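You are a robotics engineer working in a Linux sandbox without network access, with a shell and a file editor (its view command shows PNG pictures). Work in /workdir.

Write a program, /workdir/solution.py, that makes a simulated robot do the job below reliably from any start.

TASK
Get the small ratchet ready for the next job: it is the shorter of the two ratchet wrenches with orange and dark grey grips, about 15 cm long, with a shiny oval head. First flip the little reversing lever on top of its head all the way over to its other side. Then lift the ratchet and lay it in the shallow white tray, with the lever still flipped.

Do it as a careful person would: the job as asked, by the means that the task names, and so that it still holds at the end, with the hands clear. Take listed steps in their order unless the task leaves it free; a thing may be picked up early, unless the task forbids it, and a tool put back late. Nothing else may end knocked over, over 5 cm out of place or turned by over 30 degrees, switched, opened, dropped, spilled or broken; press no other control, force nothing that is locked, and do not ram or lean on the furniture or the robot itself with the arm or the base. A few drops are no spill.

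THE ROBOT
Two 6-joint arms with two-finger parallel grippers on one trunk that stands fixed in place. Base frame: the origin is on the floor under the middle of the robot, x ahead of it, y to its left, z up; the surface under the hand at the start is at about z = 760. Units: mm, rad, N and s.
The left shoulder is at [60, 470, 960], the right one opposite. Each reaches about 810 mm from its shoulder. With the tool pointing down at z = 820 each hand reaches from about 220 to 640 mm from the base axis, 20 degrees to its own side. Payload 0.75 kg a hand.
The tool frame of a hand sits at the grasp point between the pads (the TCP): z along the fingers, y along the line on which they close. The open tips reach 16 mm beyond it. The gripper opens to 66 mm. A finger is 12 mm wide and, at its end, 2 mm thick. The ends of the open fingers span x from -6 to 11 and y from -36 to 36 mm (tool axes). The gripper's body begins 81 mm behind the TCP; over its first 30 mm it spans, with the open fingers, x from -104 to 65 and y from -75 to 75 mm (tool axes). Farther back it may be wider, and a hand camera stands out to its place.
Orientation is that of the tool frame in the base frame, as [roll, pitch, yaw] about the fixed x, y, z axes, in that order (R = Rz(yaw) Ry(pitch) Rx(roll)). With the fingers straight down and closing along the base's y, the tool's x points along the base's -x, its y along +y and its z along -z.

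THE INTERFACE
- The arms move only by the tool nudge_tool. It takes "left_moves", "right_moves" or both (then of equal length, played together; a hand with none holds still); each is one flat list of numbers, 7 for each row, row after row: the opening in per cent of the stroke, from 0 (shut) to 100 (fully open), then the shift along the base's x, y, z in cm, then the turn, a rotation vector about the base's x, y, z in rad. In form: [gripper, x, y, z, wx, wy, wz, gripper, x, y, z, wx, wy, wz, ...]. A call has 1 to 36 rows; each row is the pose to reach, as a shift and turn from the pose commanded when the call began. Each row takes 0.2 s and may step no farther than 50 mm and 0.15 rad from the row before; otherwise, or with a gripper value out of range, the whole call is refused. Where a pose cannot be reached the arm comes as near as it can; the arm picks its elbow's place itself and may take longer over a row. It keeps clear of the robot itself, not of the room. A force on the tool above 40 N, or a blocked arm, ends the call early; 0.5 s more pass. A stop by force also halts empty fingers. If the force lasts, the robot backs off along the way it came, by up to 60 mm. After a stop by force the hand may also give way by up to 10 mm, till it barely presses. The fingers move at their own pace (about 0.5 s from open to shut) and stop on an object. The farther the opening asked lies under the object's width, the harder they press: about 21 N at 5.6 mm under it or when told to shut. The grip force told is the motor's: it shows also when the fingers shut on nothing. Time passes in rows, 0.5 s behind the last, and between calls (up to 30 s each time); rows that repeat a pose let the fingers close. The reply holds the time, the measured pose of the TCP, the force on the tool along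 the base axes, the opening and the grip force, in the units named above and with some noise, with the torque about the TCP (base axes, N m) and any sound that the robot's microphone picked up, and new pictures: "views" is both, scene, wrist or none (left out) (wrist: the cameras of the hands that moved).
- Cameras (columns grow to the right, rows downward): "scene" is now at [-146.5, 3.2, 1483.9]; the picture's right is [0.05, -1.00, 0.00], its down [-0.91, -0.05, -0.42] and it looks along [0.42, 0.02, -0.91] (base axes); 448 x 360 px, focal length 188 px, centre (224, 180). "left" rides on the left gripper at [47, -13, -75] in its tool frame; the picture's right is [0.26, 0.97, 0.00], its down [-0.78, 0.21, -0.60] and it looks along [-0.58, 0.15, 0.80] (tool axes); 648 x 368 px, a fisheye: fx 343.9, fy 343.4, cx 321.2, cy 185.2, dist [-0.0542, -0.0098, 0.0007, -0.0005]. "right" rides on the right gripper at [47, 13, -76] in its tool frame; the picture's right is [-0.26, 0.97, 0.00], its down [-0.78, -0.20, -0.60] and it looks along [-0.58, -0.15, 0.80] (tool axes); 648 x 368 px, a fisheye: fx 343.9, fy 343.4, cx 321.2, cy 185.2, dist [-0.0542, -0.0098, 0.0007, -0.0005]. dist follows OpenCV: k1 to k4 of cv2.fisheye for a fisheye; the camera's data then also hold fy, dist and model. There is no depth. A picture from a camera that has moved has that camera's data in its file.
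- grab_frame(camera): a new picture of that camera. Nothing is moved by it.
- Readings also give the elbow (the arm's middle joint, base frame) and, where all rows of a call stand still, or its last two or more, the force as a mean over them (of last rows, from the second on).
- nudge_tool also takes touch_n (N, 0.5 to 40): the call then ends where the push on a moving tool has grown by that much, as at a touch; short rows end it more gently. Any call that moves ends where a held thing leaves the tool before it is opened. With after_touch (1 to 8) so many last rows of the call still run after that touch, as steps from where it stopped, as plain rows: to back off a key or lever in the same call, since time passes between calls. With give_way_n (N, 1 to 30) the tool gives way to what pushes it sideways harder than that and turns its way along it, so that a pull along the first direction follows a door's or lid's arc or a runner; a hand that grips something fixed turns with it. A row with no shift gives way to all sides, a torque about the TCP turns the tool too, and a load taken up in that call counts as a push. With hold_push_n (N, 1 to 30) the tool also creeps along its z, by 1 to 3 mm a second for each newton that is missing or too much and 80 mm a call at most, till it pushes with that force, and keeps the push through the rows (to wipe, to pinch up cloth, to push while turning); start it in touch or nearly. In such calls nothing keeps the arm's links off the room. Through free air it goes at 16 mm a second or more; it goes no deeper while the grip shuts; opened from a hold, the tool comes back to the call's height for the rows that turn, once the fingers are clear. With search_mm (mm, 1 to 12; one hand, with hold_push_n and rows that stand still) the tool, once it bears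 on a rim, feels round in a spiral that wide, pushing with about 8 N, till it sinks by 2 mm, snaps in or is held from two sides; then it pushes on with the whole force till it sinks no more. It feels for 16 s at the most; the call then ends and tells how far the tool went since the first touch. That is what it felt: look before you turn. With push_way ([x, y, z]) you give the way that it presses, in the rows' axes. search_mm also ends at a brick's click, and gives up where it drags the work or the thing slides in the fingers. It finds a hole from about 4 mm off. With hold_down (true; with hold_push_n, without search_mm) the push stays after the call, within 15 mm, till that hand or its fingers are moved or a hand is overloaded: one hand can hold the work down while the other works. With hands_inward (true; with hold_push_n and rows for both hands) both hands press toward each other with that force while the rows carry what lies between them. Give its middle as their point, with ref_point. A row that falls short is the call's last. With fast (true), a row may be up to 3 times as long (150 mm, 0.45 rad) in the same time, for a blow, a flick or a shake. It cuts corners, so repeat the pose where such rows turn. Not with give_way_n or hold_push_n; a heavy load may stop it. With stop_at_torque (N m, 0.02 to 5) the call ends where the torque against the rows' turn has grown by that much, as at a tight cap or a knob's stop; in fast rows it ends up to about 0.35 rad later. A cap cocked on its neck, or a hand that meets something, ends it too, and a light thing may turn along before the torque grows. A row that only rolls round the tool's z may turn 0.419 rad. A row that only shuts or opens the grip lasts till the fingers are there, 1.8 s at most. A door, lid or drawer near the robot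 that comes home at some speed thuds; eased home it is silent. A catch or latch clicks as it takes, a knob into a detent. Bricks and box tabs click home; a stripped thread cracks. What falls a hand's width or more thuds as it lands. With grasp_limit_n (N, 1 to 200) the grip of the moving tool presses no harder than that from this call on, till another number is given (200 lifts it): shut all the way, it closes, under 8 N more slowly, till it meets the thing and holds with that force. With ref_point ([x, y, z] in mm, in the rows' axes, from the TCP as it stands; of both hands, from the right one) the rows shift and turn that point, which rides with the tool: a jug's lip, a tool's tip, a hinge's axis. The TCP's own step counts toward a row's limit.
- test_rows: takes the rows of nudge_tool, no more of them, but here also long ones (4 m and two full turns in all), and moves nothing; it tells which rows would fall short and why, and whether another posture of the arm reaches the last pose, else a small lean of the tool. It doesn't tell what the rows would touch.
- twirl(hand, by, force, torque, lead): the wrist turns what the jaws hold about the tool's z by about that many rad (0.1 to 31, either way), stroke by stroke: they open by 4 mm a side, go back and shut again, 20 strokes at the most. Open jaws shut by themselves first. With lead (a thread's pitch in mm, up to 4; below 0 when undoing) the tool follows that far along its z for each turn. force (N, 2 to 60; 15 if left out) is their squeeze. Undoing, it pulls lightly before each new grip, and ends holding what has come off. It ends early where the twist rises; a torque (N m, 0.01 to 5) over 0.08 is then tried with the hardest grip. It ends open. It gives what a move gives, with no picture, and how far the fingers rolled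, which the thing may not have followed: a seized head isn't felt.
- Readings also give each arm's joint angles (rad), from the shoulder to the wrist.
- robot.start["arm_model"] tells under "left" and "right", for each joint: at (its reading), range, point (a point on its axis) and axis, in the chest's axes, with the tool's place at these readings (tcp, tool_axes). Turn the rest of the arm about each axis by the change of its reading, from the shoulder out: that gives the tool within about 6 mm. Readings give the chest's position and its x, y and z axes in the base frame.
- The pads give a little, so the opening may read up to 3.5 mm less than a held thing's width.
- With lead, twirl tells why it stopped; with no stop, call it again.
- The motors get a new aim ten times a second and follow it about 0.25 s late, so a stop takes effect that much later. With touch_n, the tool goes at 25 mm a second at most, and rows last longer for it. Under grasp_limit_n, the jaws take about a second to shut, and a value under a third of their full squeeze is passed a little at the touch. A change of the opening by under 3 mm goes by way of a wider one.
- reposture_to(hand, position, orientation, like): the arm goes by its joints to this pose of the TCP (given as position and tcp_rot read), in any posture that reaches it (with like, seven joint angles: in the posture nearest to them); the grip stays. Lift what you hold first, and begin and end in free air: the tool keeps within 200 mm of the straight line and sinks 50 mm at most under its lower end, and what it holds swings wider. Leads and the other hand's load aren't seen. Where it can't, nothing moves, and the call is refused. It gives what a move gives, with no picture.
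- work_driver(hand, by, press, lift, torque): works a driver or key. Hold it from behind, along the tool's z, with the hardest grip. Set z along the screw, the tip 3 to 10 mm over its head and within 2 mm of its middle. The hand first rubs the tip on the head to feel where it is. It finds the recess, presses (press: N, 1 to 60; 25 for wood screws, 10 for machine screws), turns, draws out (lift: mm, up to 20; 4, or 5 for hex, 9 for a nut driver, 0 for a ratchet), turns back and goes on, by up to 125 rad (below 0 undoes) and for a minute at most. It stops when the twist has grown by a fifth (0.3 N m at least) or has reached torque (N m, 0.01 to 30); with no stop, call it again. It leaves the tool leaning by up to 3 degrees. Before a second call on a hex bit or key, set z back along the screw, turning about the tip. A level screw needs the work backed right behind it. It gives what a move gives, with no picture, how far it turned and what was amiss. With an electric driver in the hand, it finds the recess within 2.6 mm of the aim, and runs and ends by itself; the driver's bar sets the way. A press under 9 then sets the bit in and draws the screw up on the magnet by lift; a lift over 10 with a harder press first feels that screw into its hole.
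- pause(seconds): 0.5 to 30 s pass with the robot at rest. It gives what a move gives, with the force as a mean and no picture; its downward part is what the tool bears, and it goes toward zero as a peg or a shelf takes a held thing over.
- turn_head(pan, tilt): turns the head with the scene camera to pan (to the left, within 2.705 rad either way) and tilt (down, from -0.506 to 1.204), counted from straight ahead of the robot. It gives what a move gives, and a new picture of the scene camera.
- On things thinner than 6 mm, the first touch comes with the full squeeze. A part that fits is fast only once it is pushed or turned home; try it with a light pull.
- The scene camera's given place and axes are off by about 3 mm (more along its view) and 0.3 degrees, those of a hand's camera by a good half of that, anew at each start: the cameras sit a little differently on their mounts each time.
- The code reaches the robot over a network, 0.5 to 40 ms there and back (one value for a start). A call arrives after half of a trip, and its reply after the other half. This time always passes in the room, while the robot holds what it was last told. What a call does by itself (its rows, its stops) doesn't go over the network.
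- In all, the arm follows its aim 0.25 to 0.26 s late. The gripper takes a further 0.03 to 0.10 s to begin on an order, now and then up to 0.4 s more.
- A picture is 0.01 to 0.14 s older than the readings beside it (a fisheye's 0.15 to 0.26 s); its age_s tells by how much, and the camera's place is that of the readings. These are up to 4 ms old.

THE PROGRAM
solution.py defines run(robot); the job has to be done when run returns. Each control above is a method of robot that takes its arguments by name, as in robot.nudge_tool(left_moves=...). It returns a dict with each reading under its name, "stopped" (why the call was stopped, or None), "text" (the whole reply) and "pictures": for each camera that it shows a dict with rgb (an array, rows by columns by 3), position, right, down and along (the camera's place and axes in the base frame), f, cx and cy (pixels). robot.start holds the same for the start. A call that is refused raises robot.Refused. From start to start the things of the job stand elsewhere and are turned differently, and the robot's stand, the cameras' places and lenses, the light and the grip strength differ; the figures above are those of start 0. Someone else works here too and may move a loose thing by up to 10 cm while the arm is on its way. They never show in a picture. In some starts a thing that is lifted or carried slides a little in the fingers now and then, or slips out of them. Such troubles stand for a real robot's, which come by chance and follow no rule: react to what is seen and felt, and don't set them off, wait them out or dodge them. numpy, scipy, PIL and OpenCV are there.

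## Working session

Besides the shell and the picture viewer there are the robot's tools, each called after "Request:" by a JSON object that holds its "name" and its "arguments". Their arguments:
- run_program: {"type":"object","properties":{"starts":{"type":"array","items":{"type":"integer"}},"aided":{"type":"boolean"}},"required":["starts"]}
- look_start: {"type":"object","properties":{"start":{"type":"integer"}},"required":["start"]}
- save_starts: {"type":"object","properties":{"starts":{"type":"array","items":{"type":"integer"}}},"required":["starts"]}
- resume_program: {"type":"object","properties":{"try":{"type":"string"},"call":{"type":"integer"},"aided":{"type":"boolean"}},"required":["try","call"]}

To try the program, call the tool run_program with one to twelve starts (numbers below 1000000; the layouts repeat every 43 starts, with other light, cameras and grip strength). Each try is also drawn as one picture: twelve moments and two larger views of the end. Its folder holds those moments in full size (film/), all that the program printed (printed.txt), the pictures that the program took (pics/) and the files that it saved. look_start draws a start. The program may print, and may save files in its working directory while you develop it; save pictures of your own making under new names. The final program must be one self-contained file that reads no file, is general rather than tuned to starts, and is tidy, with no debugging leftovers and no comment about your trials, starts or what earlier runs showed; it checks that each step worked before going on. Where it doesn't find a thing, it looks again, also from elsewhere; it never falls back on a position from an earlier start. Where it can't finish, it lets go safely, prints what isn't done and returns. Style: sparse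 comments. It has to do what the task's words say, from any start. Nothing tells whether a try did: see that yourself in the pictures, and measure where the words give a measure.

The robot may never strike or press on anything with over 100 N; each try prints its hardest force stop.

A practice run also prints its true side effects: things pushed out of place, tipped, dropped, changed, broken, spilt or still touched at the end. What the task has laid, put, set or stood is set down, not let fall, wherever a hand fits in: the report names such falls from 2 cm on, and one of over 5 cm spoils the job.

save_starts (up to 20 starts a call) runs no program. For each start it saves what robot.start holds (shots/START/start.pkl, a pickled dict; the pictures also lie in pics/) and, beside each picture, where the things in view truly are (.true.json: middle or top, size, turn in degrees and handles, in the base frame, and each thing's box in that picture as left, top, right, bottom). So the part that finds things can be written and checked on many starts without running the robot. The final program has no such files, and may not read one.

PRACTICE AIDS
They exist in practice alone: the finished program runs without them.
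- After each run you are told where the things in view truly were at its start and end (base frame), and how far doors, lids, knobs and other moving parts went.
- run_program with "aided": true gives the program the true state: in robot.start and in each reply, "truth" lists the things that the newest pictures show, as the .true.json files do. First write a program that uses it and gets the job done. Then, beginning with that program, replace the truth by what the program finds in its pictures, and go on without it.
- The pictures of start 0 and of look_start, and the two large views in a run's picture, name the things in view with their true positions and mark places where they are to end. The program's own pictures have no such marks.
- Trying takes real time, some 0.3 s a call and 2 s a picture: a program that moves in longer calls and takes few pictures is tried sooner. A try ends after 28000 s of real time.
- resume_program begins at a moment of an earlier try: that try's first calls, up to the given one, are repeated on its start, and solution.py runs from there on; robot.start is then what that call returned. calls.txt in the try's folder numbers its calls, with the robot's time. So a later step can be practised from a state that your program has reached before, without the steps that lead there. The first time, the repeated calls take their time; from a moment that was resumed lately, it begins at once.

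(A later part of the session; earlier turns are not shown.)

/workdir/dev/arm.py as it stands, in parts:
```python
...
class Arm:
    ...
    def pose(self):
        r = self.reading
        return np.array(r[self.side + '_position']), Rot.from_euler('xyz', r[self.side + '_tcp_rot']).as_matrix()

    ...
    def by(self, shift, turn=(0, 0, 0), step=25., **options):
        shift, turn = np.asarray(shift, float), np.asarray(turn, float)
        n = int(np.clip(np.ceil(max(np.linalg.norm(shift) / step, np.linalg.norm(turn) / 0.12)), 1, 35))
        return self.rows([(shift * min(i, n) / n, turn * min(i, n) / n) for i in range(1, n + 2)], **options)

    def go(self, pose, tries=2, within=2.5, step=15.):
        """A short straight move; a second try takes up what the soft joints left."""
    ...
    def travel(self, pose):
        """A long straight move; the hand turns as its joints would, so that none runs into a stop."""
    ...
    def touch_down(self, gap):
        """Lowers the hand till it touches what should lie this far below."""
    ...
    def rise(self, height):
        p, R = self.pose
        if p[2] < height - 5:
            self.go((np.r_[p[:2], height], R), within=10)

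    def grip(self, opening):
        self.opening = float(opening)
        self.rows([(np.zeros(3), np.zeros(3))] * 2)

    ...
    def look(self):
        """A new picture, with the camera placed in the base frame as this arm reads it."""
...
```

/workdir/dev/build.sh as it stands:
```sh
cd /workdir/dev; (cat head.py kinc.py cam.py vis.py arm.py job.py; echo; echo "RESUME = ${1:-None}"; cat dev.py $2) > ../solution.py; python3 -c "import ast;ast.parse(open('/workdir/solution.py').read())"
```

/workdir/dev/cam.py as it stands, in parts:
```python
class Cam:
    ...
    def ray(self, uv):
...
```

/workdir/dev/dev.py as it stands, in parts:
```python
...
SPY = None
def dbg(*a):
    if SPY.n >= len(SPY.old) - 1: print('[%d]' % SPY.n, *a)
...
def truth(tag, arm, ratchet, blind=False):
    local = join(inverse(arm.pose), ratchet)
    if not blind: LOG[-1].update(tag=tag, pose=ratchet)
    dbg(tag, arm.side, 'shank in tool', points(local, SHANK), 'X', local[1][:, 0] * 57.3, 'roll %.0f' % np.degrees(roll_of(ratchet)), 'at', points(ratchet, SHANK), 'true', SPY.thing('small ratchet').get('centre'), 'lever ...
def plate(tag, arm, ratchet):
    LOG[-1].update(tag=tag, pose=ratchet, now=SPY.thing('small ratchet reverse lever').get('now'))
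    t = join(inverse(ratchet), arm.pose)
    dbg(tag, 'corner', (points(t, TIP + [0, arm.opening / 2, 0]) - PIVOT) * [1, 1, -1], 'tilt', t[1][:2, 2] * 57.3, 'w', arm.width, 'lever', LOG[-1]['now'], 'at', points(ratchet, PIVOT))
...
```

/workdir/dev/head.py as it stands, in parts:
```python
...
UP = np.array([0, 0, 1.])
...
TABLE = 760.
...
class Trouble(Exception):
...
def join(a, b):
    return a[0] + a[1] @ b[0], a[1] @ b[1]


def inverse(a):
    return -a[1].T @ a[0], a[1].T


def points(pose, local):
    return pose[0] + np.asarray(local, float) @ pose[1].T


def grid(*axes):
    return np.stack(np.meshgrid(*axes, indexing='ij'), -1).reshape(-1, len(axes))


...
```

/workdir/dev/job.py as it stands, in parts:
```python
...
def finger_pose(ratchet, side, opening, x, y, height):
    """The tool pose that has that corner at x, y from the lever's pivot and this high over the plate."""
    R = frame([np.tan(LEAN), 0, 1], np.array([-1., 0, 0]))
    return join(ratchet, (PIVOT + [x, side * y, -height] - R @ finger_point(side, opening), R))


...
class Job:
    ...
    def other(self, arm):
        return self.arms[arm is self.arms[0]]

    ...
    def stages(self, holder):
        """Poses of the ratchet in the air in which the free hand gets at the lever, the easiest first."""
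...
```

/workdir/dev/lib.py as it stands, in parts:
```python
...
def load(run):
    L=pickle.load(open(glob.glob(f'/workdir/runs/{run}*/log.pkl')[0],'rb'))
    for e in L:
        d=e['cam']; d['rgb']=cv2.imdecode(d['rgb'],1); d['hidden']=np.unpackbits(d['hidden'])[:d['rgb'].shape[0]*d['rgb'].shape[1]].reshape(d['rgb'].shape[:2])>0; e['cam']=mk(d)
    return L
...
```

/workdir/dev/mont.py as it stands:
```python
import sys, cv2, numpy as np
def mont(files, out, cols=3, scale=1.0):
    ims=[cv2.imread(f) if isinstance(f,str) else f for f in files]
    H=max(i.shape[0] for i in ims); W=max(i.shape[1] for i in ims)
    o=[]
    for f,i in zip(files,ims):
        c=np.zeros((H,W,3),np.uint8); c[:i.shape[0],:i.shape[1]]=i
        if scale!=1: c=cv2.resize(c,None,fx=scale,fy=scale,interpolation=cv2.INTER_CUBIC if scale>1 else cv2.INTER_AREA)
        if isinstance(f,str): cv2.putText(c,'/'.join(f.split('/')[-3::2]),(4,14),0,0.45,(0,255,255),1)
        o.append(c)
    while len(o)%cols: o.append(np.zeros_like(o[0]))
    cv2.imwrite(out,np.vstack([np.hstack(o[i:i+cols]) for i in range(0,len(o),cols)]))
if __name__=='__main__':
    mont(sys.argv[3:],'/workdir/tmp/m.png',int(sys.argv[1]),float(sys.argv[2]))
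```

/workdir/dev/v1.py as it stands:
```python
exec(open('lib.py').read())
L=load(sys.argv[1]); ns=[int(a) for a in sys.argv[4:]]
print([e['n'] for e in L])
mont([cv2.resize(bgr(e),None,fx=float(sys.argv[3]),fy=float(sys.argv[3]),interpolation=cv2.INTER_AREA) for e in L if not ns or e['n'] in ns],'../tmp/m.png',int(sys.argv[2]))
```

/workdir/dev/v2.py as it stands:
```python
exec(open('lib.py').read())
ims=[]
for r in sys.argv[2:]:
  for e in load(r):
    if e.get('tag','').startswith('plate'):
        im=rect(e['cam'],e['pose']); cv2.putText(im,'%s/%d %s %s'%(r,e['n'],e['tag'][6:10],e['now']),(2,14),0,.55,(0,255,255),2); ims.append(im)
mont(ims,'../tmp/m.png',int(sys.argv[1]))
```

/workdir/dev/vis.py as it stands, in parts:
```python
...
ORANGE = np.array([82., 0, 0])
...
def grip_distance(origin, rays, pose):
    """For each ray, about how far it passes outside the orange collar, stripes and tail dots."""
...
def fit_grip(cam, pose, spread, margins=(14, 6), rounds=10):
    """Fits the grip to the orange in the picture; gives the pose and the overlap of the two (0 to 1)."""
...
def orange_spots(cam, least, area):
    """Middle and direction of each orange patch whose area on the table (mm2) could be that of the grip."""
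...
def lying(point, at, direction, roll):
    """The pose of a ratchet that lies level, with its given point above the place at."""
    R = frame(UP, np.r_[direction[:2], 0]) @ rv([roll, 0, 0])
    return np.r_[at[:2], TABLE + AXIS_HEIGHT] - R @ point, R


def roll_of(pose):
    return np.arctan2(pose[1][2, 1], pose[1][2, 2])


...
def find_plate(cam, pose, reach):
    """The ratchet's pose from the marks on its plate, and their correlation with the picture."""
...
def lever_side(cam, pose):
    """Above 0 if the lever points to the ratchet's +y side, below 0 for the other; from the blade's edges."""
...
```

Request:
{"name": "run_program", "arguments": {"starts": [1], "aided": true}}

```text
start 1: the program ran to its end; ended at 128 s after 103 calls; force stops 0; side effects: none; picture: runs/016_start1/film.png
truly, at the start (base frame, mm): small ratchet middle [395.0, 74.0, 771.0], turned -179.0 degrees; spares tray top [441.0, -108.0, 763.0], turned 76.0 degrees; star bit socket middle [454.0, 65.0, 791.0], turned -179.0 degrees; small ratchet drive middle [454.0, 71.0, 779.0], turned to 0.0 degrees (shut 0.0, open 360.0); spares tray middle [441.0, -108.0, 771.0], turned 76.0 degrees; long spline bit middle [618.0, 179.0, 774.0], turned -102.0 degrees; long spline bit middle [633.0, 175.0, 774.0], turned -102.0 degrees; spinner handle middle [635.0, 356.0, 772.0], turned 100.0 degrees; long hex bit middle [648.0, 173.0, 774.0], turned -102.0 degrees; long hex bit middle [664.0, 169.0, 774.0], turned -102.0 degrees; big ratchet middle [713.0, 256.0, 778.0], turned 177.0 degrees; long star bit middle [701.0, 161.0, 774.0], turned -102.0 degrees; bit case middle [706.0, 166.0, 770.0], turned -102.0 degrees; long star bit middle [718.0, 158.0,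 774.0], turned -102.0 degrees; worn sealing ring middle [642.0, 422.0, 769.0], turned -90.0 degrees; bit case lid middle [682.0, 52.0, 772.0], turned to 180.0 degrees (shut 0.0, open 180.0)
truly, at the end (base frame, mm): small ratchet reverse lever middle [451.0, -66.0, 778.0], turned to 24.6 degrees (shut -25.0, open 25.0); small ratchet middle [448.0, -111.0, 775.0], turned -105.0 degrees; spares tray top [435.0, -106.0, 763.0], turned 76.0 degrees; loose bolt middle [581.0, -362.0, 768.0], turned -21.0 degrees; spares tray middle [435.0, -106.0, 771.0], turned 76.0 degrees; loose bolt middle [587.0, -337.0, 768.0], turned 68.0 degrees; spinner handle middle [635.0, 356.0, 772.0], turned 100.0 degrees; bolt tray middle [610.0, -380.0, 770.0], turned -88.0 degrees; small ratchet release button middle [456.0, -52.0, 779.0], slid to -0.0 (shut 0.0, open 3.0); loose bolt middle [636.0, -338.0, 768.0], turned -86.0 degrees; star bit socket middle [484.0, -59.0, 773.0], turned -105.0 degrees; long spline bit middle [618.0, 179.0, 774.0], turned -102.0 degrees; reducer cover middle [646.0, 421.0, 766.0], turned -90.0 degrees; long spline bit middle [633.0, 175.0, 774.0], turned -102.0 degrees; long hex bit middle [648.0, 173.0, 774.0], turned -102.0 degrees; reducer body middle [647.0, 512.0, 783.0], turned -90.0 degrees
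truly, parts that move: small ratchet drive turns from 0 (shut) to 360 (open) degrees: 0 at the start, 0 to 0 on the way, -0 at the end; bit case lid turns from 0 (shut) to 180 (open) degrees: 180 at the start, 180 to 180 on the way, 180 at the end; bit case catch turns from 0 (shut) to 25 (open) degrees: -0 at the start, -0 to -0 on the way, -0 at the end; small ratchet reverse lever turns from -25 (shut) to 25 (open) degrees: -25 at the start, -25 to 25 on the way, 24.6 at the end; small ratchet release button slides from 0 (shut) to 3 (open) mm: -0 at the start, -0 to -0 on the way, -0 at the end; test pump slides from 0 (shut) to 55 (open) mm: -0 at the start, -0 to -0 on the way, -0 at the end; pressure screw turns from 0 (shut) to 720 (open) degrees: 0 at the start, 0 to 0 on the way, 0 at the end
5
[38] held 0.96 right shank in tool [-1.6  0.6  4.6] X [57.3 -0.4  1.4] roll -32 at [314.6   9.5 831.5] true [314.0, 0.0, 832.0] lever None
[38] stage ease 0.51 [-1.   0.1 -0.3] [ 0.  -1.  -0.2]
[47] calibrate left 66.0 [ 46.4 -10.9 -74.5]
[49] calibrate left 25 [ 46.1 -10.9 -74.2]
[51] calibrate left 50 [ 46.2 -11.  -74.4]
[53] plate 0.63 side -2.19 corner [-11.3 -16.7  60.7] tilt [23.   4.7] w 39.4 lever -25.0 at [403.1   6.9 930.5]
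[56] plate 0.99 side -1.63 corner [ -4.8 -14.3  43.3] tilt [18.6  2.1] w 39.4 lever -25.0 at [404.6   8.1 927.3]
[59] plate 0.98 side -1.45 corner [  5.9 -10.9  24.5] tilt [18.8  0.6] w 39.4 lever -25.0 at [404.7   8.8 925.5]
[61] plate 0.97 side -1.70 corner [  6.5 -11.9  14.5] tilt [18.9  0.2] w 39.4 lever -25.0 at [404.2   8.6 925.2]
[66] plate 0.97 side -0.37 corner [  5.4 -12.    6.8] tilt [18.6  0.8] w 39.4 lever -25.0 at [404.    8.5 923.7]
[70] plate 0.96 side -1.58 corner [  5.1 -10.5   1.5] tilt [17.5  1.3] w 39.4 lever -25.0 at [403.4   8.3 923.1]
[75] plate 0.96 side -1.92 corner [ 6.8 -9.1  0.9] tilt [18.4  2.3] w 39.4 lever -25.0 at [403.3   8.4 922.8]
[77] plate 0.96 side -0.03 corner [ 7.1 -1.   1.4] tilt [20.1  3.9] w 21.4 lever 10.8 at [403.7   8.5 921.5]
[77] [-4.2, 3.4, 2.5] [-1.6, -1.7, 0.1] 0.2
[78]    > heard: click
[79] plate 0.96 side 0.37 corner [8.  0.4 1.3] tilt [20.6  4.1] w 18.7 lever 24.9 at [404.1   8.8 921. ]
[79] [-6.8, 4.3, 2.7] [-1.2, -2.0, 0.7] 0.4
[81] plate 0.96 side 0.48 corner [7.4 0.6 1.6] tilt [19.1  4.4] w 15.7 lever 25.0 at [404.2   7.6 920.7]
[81] [-1.4, 0.3, 4.2] [-1.0, -1.8, 0.1] 0.5
[83] plate 0.96 side 0.96 corner [9.  1.4 2.1] tilt [20.  5.] w 11.9 lever 25.0 at [404.9   7.4 920.1]
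[83] [-8.5, 4.5, 3.0] [-0.4, -1.4, 0.3] 1.0
[85] plate 0.96 side 1.17 corner [  9.1 -11.9   1.3] tilt [19.8  4.9] w 40.1 lever 25.0 at [404.4   7.3 920.2]
[87] plate 0.98 side 1.56 corner [ 2.6 -6.6 21.2] tilt [20.3  3.7] w 40.1 lever 25.0 at [405.2   8.3 921.3]
[92] tray match 1.34
[92] tray [ 438.8 -115.   782.4] yaw 75.8 tilt [-0. -0.] true None
[94] tray match 1.39
[94] tray [ 439.3 -113.   780.7] yaw 75.9 tilt [-0.  -0.1] true None
[97] touch True left 1.7 [-3.5, -1.9, -0.7]
[97] down right shank in tool [-1.6  0.6  4.6] X [57.3 -0.4  1.4] roll -31 at [444.5 -95.6 774.4] true [418.0, -193.0, 842.0] lever 25.0
[102] tray match 1.45
[102]   spot [ 436.2 -134.5] overlap 0.64 height -16 pitch -0.10
[102]   spot [ 436.2 -134.5] overlap 0.63 height -17 pitch -0.11
end t 128.3 calls 103 pictures 28
```

```bash
cd /workdir/dev; python3 v2.py 7 016; cp ../tmp/m.png ../tmp/m2.png; python3 v1.py 016 3 1 53 75 83 92 94 102
```

```text
[3, 5, 7, 10, 16, 27, 29, 32, 38, 47, 49, 51, 53, 56, 59, 61, 66, 70, 75, 77, 79, 81, 83, 85, 87, 92, 94, 102]
```

View /workdir/tmp/m2.png

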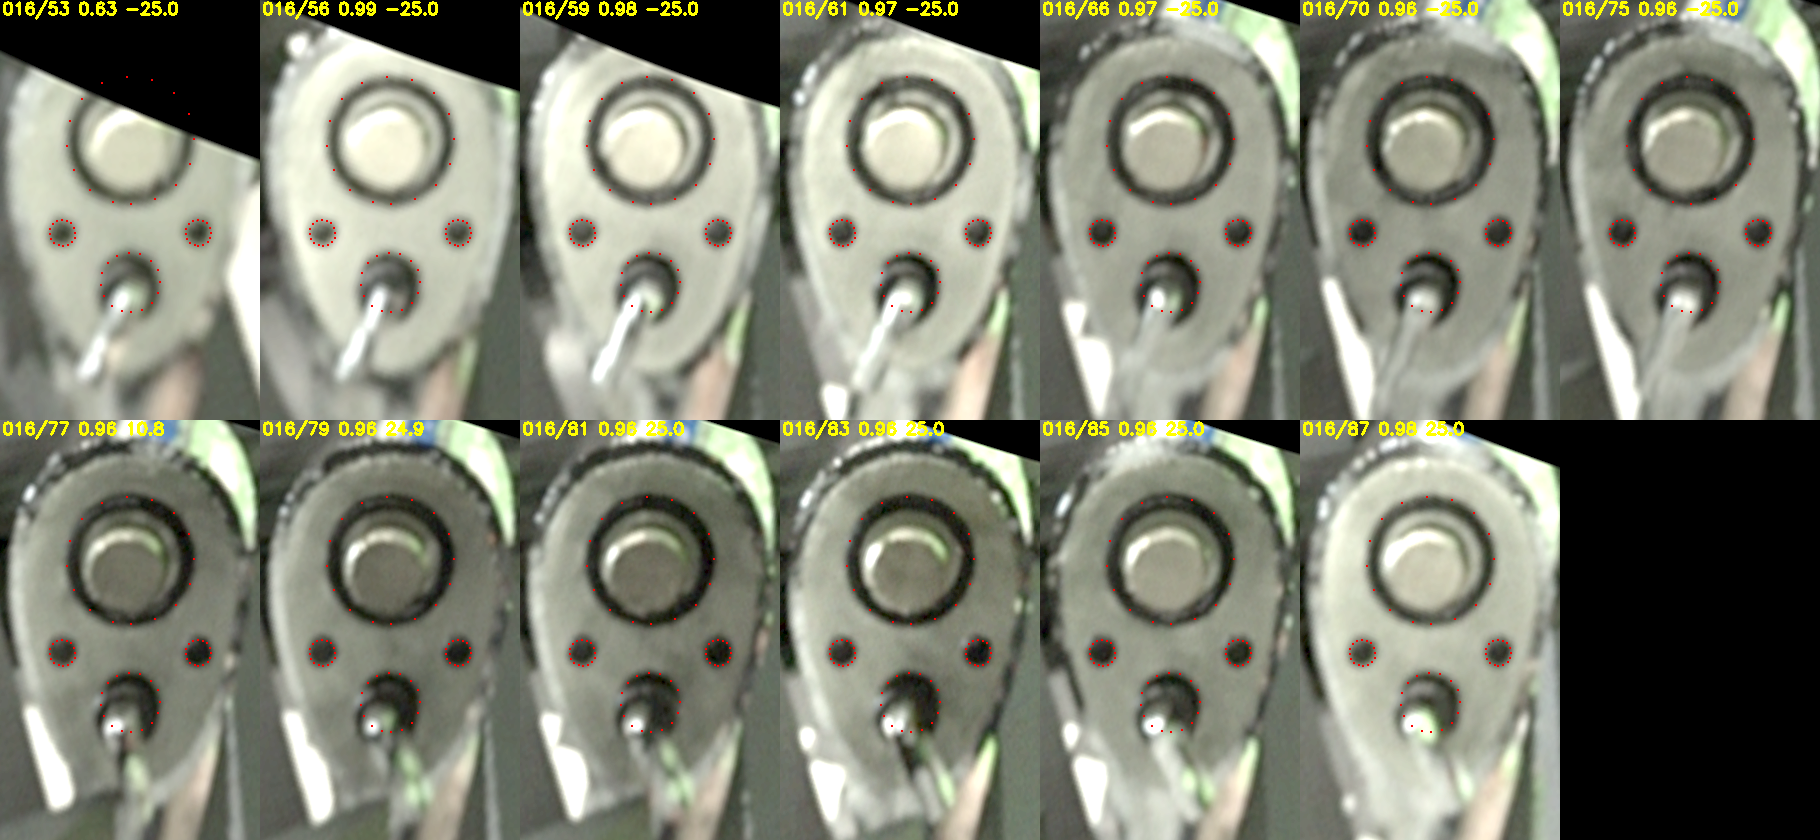

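View /workdir/tmp/m.png

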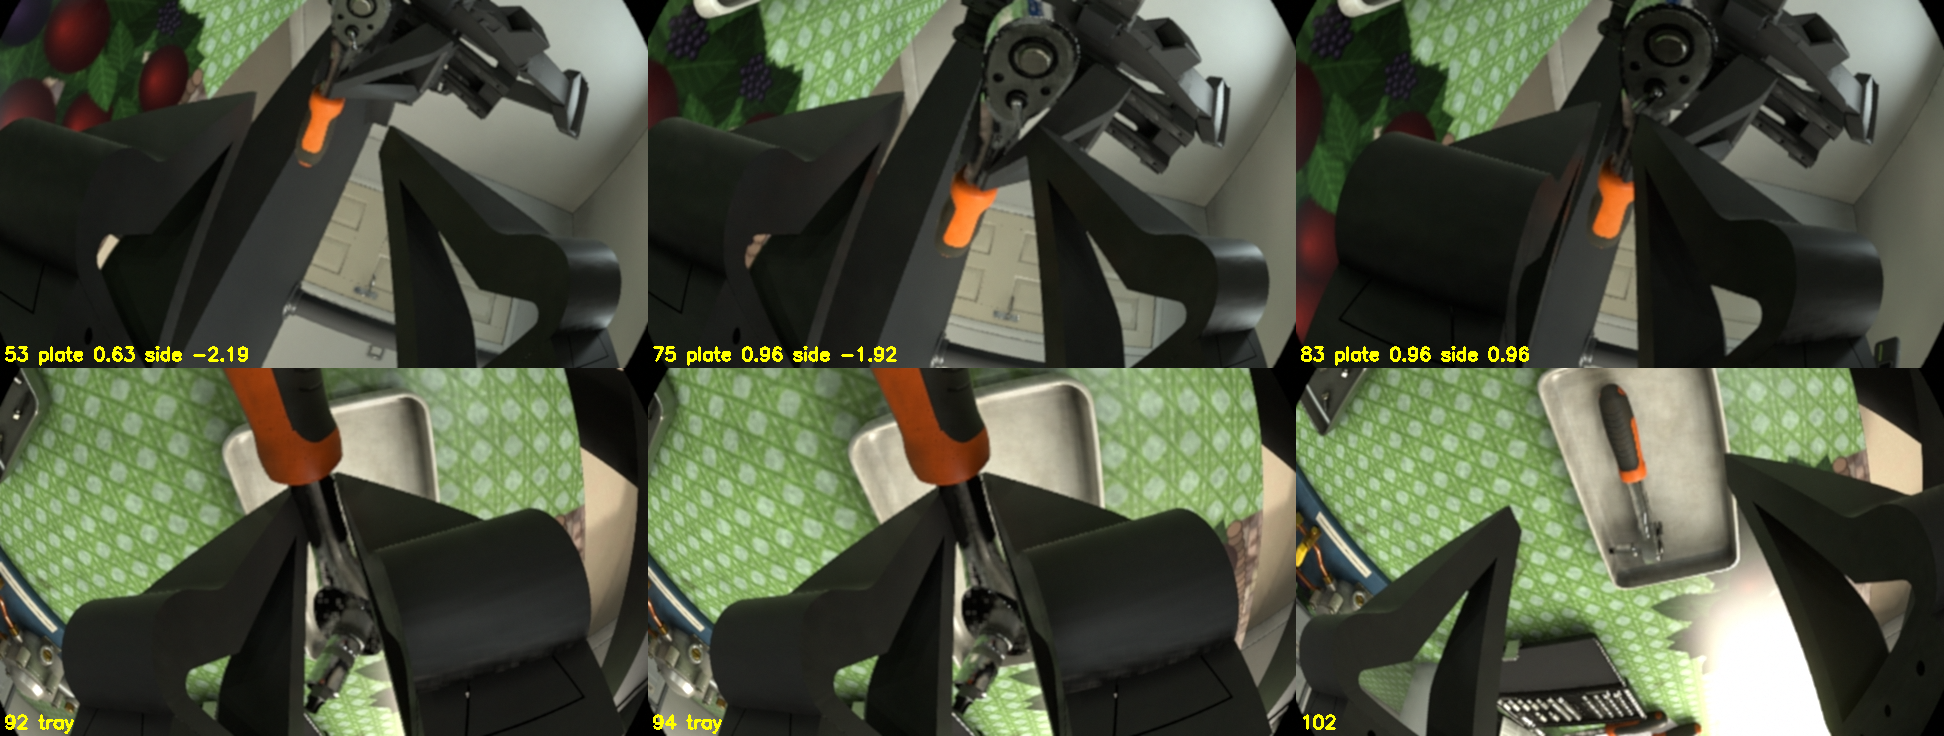

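View /workdir/runs/016_start1/film.png

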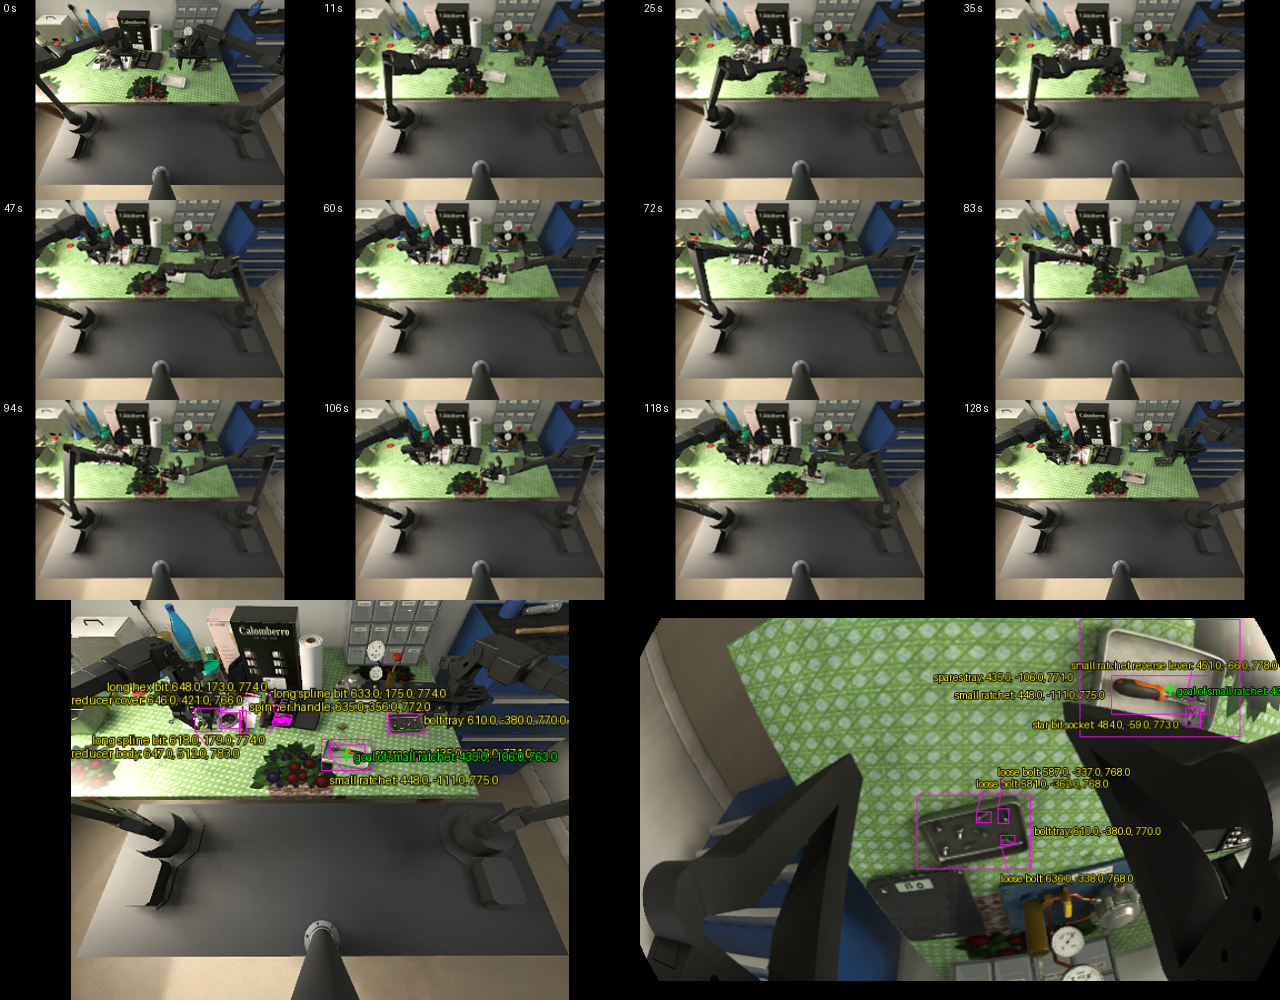

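```bash
cd /workdir/dev; cat > t8.py <<'E'
exec(open('lib.py').read())
R=pickle.load(open('/workdir/runs/016_start1/replies.pkl','rb'))
for n in range(87,104):
    r=R[n]
    if 'right_position' in r: print(n,r['t'],r['name'],r['right_position'],r['right_ft_force'],r['stopped'])
print(R[78]['text']); print(R[97]['text']); print(R[78].keys())
L=load('016'); e=L[-1]; cam=e['cam']
print([x for x in e['truth'] if x['name']=='small ratchet'])
ims=[]
sp=[s for s in orange_spots(cam,.27,(130,1500)) if s[0][0]<520]; m,d=sp[0]
for way in (1,-1):
  for roll in (1.3,1.57,1.85):
    p,ov=fit_grip(cam,lying(ORANGE,m,way*d,roll),[12,12,12,1,.05,.05]); print(ov,points(p,ORANGE),p[1][:,0],np.degrees(roll_of(p)))
    uv=grid(np.arange(280,400,.2),np.arange(0,130,.2)); D=grip_distance(cam.p,cam.ray(uv),p).reshape(600,650).T
    im=cv2.resize(cam.rgb[0:130,280:400,::-1],None,fx=5,fy=5,interpolation=cv2.INTER_CUBIC); im=np.roll(im,(-2,-2),(0,1))
    cs,_=cv2.findContours((D<0).astype('u1'),cv2.RETR_LIST,1); cv2.drawContours(im,cs,-1,(255,255,0),1); ims.append(im)
mont(ims,'../tmp/m.png',3)
E
python3 t8.py
```

```text
88 100.7 nudge_tool [353.9, -7.4, 903.8] [-0.7, -1.1, 0.3] None
89 105.8 nudge_tool [353.4, -7.3, 903.8] [-1.2, -1.0, -0.3] None
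90 107.0 nudge_tool [353.4, -7.3, 903.8] [-0.4, -1.2, -0.2] None
91 110.9 nudge_tool [426.4, -191.1, 874.1] [16.3, 10.8, -4.2] None
93 112.3 nudge_tool [422.5, -182.7, 845.1] [5.0, 3.1, 2.9] None
95 114.5 nudge_tool [441.7, -102.3, 816.8] [-14.4, -15.4, -0.1] None
96 115.5 nudge_tool [442.5, -99.5, 819.8] [-16.3, -16.1, -0.5] None
97 118.3 nudge_tool [444.7, -97.2, 779.1] [-3.5, -1.9, -0.7] stopped in row 12 (right hand): the force on the tool changed by as much as was asked; the commanded pose now lies on the row's line, as far along as the tool got
98 119.9 nudge_tool [445.9, -98.1, 779.4] [-1.8, -3.1, -0.3] None
99 121.4 nudge_tool [442.3, -101.1, 818.4] [1.1, -0.1, -8.2] None
100 122.5 nudge_tool [446.3, -96.5, 834.5] [2.0, 3.0, -7.1] None
101 124.1 nudge_tool [427.8, -169.7, 918.1] [13.5, 12.3, -2.2] None
103 128.3 nudge_tool [333.2, -335.0, 1033.4] [12.6, 6.9, 2.7] None
t: 93.8
left_position: [394.7, 28.2, 911.3]
left_tcp_rot: [1.763, -0.218, -0.298]
left_ft_force: [-6.8, 4.3, 2.7]
left_mean force: [-6.32, 3.78, 2.74]
left_torque: [-0.12, 0.01, 0.06]
left_gripper_width: 18.7
left_grip_force: 0.4
left_joint angles: [0.581, 0.698, 0.0, 1.614, 1.653, 1.206, 2.19]
left_elbow: [260.6, 336.6, 1152.0]
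right_position: [353.1, -7.0, 904.8]
right_tcp_rot: [1.899, 0.229, 3.105]
right_ft_force: [-1.2, -2.0, 0.7]
right_mean force: [-1.24, -1.19, 0.58]
right_torque: [-0.1, 0.0, -0.03]
right_gripper_width: 10.0
right_grip_force: 32.6
right_joint angles: [0.791, 0.487, 0.0, 1.955, 2.131, 0.766, -1.201]
right_elbow: [195.7, -332.6, 1197.9]
left joints allow a turn about the tool's z of: [5.236, -0.873]
chest position: [0.1, 0.0, 959.8]
chest axes: [[1.0, 0.0, 0.0], [0.0, 1.0, 0.0], [0.0, 0.0, 1.0]]
head pan, tilt: [-0.002, 1.098]
heard: click
t: 118.3
left_position: [331.0, 338.3, 1029.7]
left_tcp_rot: [3.126, -0.033, 3.11]
left_ft_force: [1.6, -1.3, 1.9]
left_torque: [0.18, 0.25, -0.01]
left_gripper_width: 40.1
left_grip_force: 0.0
left_joint angles: [0.454, -0.161, 0.0, 1.852, -0.002, 1.487, 0.421]
left_elbow: [70.7, 462.4, 1264.8]
right_position: [444.7, -97.2, 779.1]
right_tcp_rot: [-3.135, -0.014, -1.819]
right_ft_force: [-3.5, -1.9, -0.7]
right_torque: [0.19, -0.31, 0.06]
right_gripper_width: 9.6
right_grip_force: 32.2
right_joint angles: [0.775, 0.867, 0.0, 1.152, -0.016, 1.133, -0.543]
right_elbow: [253.2, -281.5, 1107.6]
right joints allow a turn about the tool's z of: [3.491, -2.443]
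chest position: [0.1, 0.0, 959.8]
chest axes: [[1.0, 0.0, 0.0], [0.0, 1.0, 0.0], [0.0, 0.0, 1.0]]
head pan, tilt: [-0.002, 1.098]
stopped in row 12 (right hand): the force on the tool changed by as much as was asked; the commanded pose now lies on the row's line, as far along as the tool got
dict_keys(['stopped', 'text', 't', 'left_position', 'left_tcp_rot', 'left_ft_force', 'left_mean force', 'left_torque', 'left_gripper_width', 'left_grip_force', 'left_joint angles', 'left_elbow', 'right_position', 'right_tcp_rot', 'right_ft_force', 'right_mean force', 'right_torque', 'right_gripper_width', 'right_grip_force', 'right_joint angles', 'right_elbow', "left joints allow a turn about the tool's z of", 'chest position', 'chest axes', 'head pan, tilt', 'heard', 'truth', 'pictures', 'name'])
[{'name': 'small ratchet', 'centre': [448.0, -111.0, 775.0], 'size': [144.0, 25.0, 21.0], 'yaw': -105.0, 'tilt': 101, 'foot_top_z': [759.0, 792.0]}]
0.1785345717234262 [ 441.27 -124.87  743.57] [0.5  0.86 0.08] 94.04203380206455
0.3594704684317719 [ 441.83 -126.16  741.32] [0.47 0.88 0.07] 124.11664496589215
0.3855302279484638 [ 440.5  -129.81  744.89] [0.49 0.87 0.06] 124.30542482462495
0.4162621359223301 [ 437.28 -134.08  760.05] [-0.53 -0.85 -0.04] 77.45955288439389
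0.40518256772673733 [ 437.86 -133.18  757.6 ] [-0.53 -0.85 -0.06] 77.88954933951224
0.4241645244215938 [ 437.29 -132.83  757.32] [-0.55 -0.83 -0.05] 80.44693532611664
```

View /workdir/tmp/m.png

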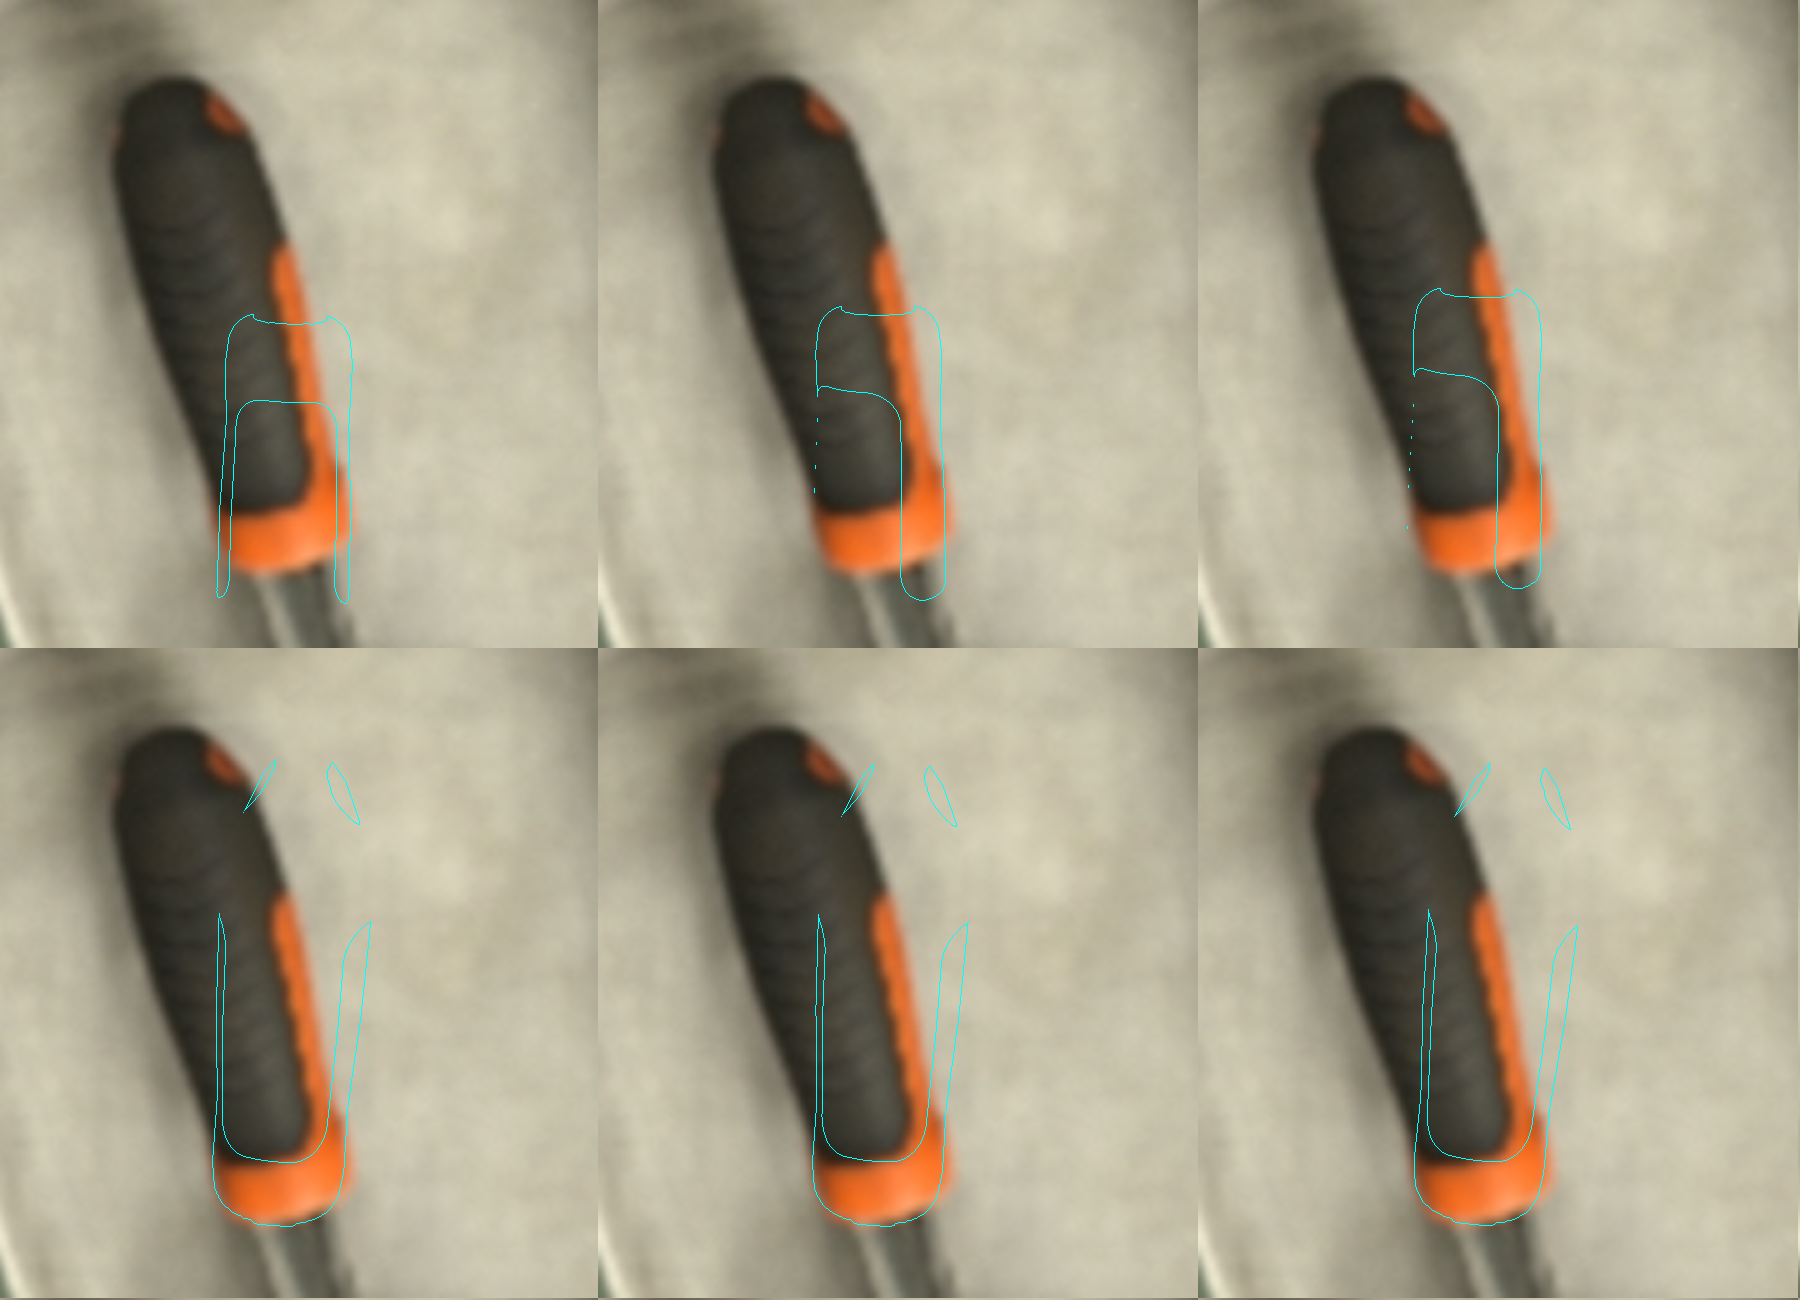

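```bash
cd /workdir/dev; cat > x1.py <<'E'

def put_down(self, arm, pose):
    if SPY.n > 90:
        arm.by(np.zeros(3), arm.pose[1][:, 1] * 0.14)
        dbg('pitch', join(arm.pose, arm.held)[1][2, 0])
        arm.touch_down(arm.pose[0][2] - pose[0][2] - 6)
        arm.look(); truth('touch', arm, join(arm.pose, arm.held))
        arm.by(-UP * 8); arm.look(); truth('pressed', arm, join(arm.pose, arm.held)); dbg(arm.reading['right_ft_force'], arm.pose[0])
        arm.held = None
        arm.grip(32); arm.rise(TABLE + 75)
        return
    return old_put(self, arm, pose)
old_put = Job.put_down; Job.put_down = put_down
E
sh build.sh "('016', 96)" x1.py; sed -n 90,100p ../runs/016_start1/calls.txt
```

```text
90 107.0 s nudge_tool
91 110.9 s nudge_tool
92 110.9 s grab_frame
93 112.3 s nudge_tool
94 112.3 s grab_frame
95 114.5 s nudge_tool
96 115.5 s nudge_tool
97 118.3 s nudge_tool
98 119.9 s nudge_tool
99 121.4 s nudge_tool
100 122.5 s nudge_tool
```

Request:
{"name": "resume_program", "arguments": {"try": "016_start1", "call": 96, "aided": true}}

```text
start 1: the program ran to its end; ended at 135 s after 11 calls; force stops 0; side effects: none; picture: runs/017_start1/film.png
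truly, at the start (base frame, mm): small ratchet middle [395.0, 74.0, 771.0], turned -179.0 degrees; spares tray top [441.0, -108.0, 763.0], turned 76.0 degrees; star bit socket middle [454.0, 65.0, 791.0], turned -179.0 degrees; small ratchet drive middle [454.0, 71.0, 779.0], turned to 0.0 degrees (shut 0.0, open 360.0); spares tray middle [441.0, -108.0, 771.0], turned 76.0 degrees; long spline bit middle [618.0, 179.0, 774.0], turned -102.0 degrees; long spline bit middle [633.0, 175.0, 774.0], turned -102.0 degrees; spinner handle middle [635.0, 356.0, 772.0], turned 100.0 degrees; long hex bit middle [648.0, 173.0, 774.0], turned -102.0 degrees; long hex bit middle [664.0, 169.0, 774.0], turned -102.0 degrees; big ratchet middle [713.0, 256.0, 778.0], turned 177.0 degrees; long star bit middle [701.0, 161.0, 774.0], turned -102.0 degrees; bit case middle [706.0, 166.0, 770.0], turned -102.0 degrees; long star bit middle [718.0, 158.0, 774.0], turned -102.0 degrees; worn sealing ring middle [642.0, 422.0, 769.0], turned -90.0 degrees; bit case lid middle [682.0, 52.0, 772.0], turned to 180.0 degrees (shut 0.0, open 180.0)
truly, at the end (base frame, mm): small ratchet middle [440.0, -112.0, 775.0], turned -105.0 degrees; spares tray top [441.0, -108.0, 763.0], turned 76.0 degrees; spares tray middle [441.0, -108.0, 771.0], turned 76.0 degrees; loose bolt middle [587.0, -337.0, 768.0], turned 68.0 degrees; spinner handle middle [635.0, 356.0, 772.0], turned 100.0 degrees; bolt tray middle [610.0, -380.0, 770.0], turned -88.0 degrees; star bit socket middle [468.0, -59.0, 794.0], turned -105.0 degrees; small ratchet drive middle [460.0, -56.0, 783.0], turned to -0.0 degrees (shut 0.0, open 360.0); worn sealing ring middle [642.0, 422.0, 769.0], turned -90.0 degrees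; long spline bit middle [618.0, 179.0, 774.0], turned -102.0 degrees; reducer cover middle [646.0, 421.0, 766.0], turned -90.0 degrees; long spline bit middle [633.0, 175.0, 774.0], turned -102.0 degrees; long hex bit middle [648.0, 173.0, 774.0], turned -102.0 degrees; reducer body middle [647.0, 512.0, 783.0], turned -90.0 degrees
truly, parts that move: small ratchet drive turns from 0 (shut) to 360 (open) degrees: 0 at the start, 0 to 0 on the way, -0 at the end; bit case lid turns from 0 (shut) to 180 (open) degrees: 180 at the start, 180 to 180 on the way, 180 at the end; bit case catch turns from 0 (shut) to 25 (open) degrees: -0 at the start, -0 to -0 on the way, -0 at the end; pressure screw turns from 0 (shut) to 720 (open) degrees: 0 at the start, 0 to 0 on the way, 0 at the end; vent valve turns from 0 (shut) to 90 (open) degrees: 0 at the start, 0 to 0 on the way, 0 at the end; test pump slides from 0 (shut) to 55 (open) mm: -0 at the start, -0 to -0 on the way, -0 at the end
[97] pitch 0.1368232933324484
[98] touch True left -2.1 [2.5, 2.8, -3.0]
[99] touch right shank in tool [-1.6  0.6  4.6] X [57.3 -0.4  1.4] roll -32 at [442.7 -99.4 776.5] true [438.0, -110.0, 779.0] lever None
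[101] pressed right shank in tool [-1.6  0.6  4.6] X [57.3 -0.4  1.4] roll -32 at [442.4 -99.7 776.6] true [438.0, -110.0, 779.0] lever None
[101] [-1.5, -2.3, 1.3] [ 442.8 -100.6  781.4]
[106] tray match 1.40
[106]   spot [ 433.7 -141.7] overlap 0.94 height 0 pitch -0.03
[106]   spot [ 433.7 -141.7] overlap 0.94 height 0 pitch -0.04
[106] in tray [[ 72.3   0.3  -5.9]
 [-71.5  -0.7 -12.3]] -35.77234705029018
end t 135.4 calls 107 pictures 30
```

```bash
cd /workdir/dev; cat > x1.py <<'E'

def inspect(self, holder):
    flipper = self.other(holder); ratchet = self.stages(holder)[0]
    holder.rise(TABLE + 130); holder.travel(join(ratchet, inverse(holder.held))); ratchet = join(holder.pose, holder.held)
    flipper.travel(finger_pose(ratchet, 0, 0, -70, 0, 120)); flipper.go(finger_pose(ratchet, 0, 0, -50, 0, 60), 1)
    cam = flipper.look(); found, match = find_plate(cam, ratchet, 40); plate('plate %.2f side %.2f' % (match, lever_side(cam, found)), flipper, found)
def put_down(self, arm, pose):
    if SPY.n > 90:
        arm.by(np.zeros(3), arm.pose[1][:, 1] * 0.14)
        arm.touch_down(arm.pose[0][2] - pose[0][2] - 6)
        inspect(self, arm)
        raise Trouble('done')
    return old_put(self, arm, pose)
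old_put = Job.put_down; Job.put_down = put_down
E
sh build.sh "('016', 96)" x1.py
```

```text
(no output)
```

Request:
{"name": "resume_program", "arguments": {"try": "016_start1", "call": 96, "aided": true}}

```text
start 1: the program ran to its end; ended at 141 s after 9 calls; force stops 0; side effects: small ratchet is still touched; picture: runs/018_start1/film.png
truly, at the start (base frame, mm): small ratchet middle [395.0, 74.0, 771.0], turned -179.0 degrees; spares tray top [441.0, -108.0, 763.0], turned 76.0 degrees; star bit socket middle [454.0, 65.0, 791.0], turned -179.0 degrees; small ratchet drive middle [454.0, 71.0, 779.0], turned to 0.0 degrees (shut 0.0, open 360.0); spares tray middle [441.0, -108.0, 771.0], turned 76.0 degrees; long spline bit middle [618.0, 179.0, 774.0], turned -102.0 degrees; long spline bit middle [633.0, 175.0, 774.0], turned -102.0 degrees; spinner handle middle [635.0, 356.0, 772.0], turned 100.0 degrees; long hex bit middle [648.0, 173.0, 774.0], turned -102.0 degrees; long hex bit middle [664.0, 169.0, 774.0], turned -102.0 degrees; big ratchet middle [713.0, 256.0, 778.0], turned 177.0 degrees; long star bit middle [701.0, 161.0, 774.0], turned -102.0 degrees; bit case middle [706.0, 166.0, 770.0], turned -102.0 degrees; long star bit middle [718.0, 158.0, 774.0], turned -102.0 degrees; worn sealing ring middle [642.0, 422.0, 769.0], turned -90.0 degrees; bit case lid middle [682.0, 52.0, 772.0], turned to 180.0 degrees (shut 0.0, open 180.0)
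truly, at the end (base frame, mm): small ratchet reverse lever middle [384.0, -3.0, 917.0], turned to 25.0 degrees (shut -25.0, open 25.0); small ratchet middle [341.0, -5.0, 907.0], turned 171.0 degrees; spares tray top [441.0, -108.0, 763.0], turned 76.0 degrees; small ratchet drive middle [397.0, -23.0, 920.0], turned to -0.0 degrees (shut 0.0, open 360.0); small ratchet release button middle [399.0, -7.0, 922.0], slid to -0.0 (shut 0.0, open 3.0); star bit socket middle [395.0, -36.0, 918.0], turned 171.0 degrees; spares tray middle [441.0, -108.0, 771.0], turned 76.0 degrees; bit case lid middle [682.0, 52.0, 772.0], turned to 180.0 degrees (shut 0.0, open 180.0); bit case middle [706.0, 166.0, 770.0], turned -102.0 degrees; big ratchet middle [713.0, 256.0, 778.0], turned 177.0 degrees; spinner handle middle [635.0, 356.0, 772.0], turned 100.0 degrees; bit adapter middle [796.0, 169.0, 778.0], turned 168.0 degrees; reducer cover middle [646.0, 421.0, 766.0], turned -90.0 degrees
truly, parts that move: small ratchet drive turns from 0 (shut) to 360 (open) degrees: 0 at the start, 0 to 0 on the way, -0 at the end; bit case lid turns from 0 (shut) to 180 (open) degrees: 180 at the start, 180 to 180 on the way, 180 at the end; pressure screw turns from 0 (shut) to 720 (open) degrees: 0 at the start, 0 to 0 on the way, 0 at the end; small ratchet reverse lever turns from -25 (shut) to 25 (open) degrees: 25 at the start, 25 to 25 on the way, 25 at the end; small ratchet release button slides from 0 (shut) to 3 (open) mm: -0 at the start, -0 to -0 on the way, -0 at the end
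[98] touch True left -2.1 [2.5, 2.8, -3.0]
[98] stage ease 0.51 [-1.   0.1 -0.3] [ 0.  -1.  -0.2]
[105] plate 0.97 side 1.45 corner [-32.7 -15.3  54.7] tilt [19.2  6.6] w 40.1 lever 25.0 at [403.5   2.4 938.6]
Traceback (most recent call last):
  File "solution.py", line 1004, in run
    try: real_run(SPY)
         ~~~~~~~~^^^^^
  File "solution.py", line 948, in run
    Job(robot).do()
    ~~~~~~~~~~~~~^^
  File "solution.py", line 944, in do
    self.lay(holder)
    ~~~~~~~~^^^^^^^^
  File "solution.py", line 930, in lay
    self.put_down(arm, (p, R))
    ~~~~~~~~~~~~~^^^^^^^^^^^^^
  File "solution.py", line 1021, in put_down
    raise Trouble('done')
<run_path>.Trouble: done

end t 140.7 calls 105 pictures 28
```

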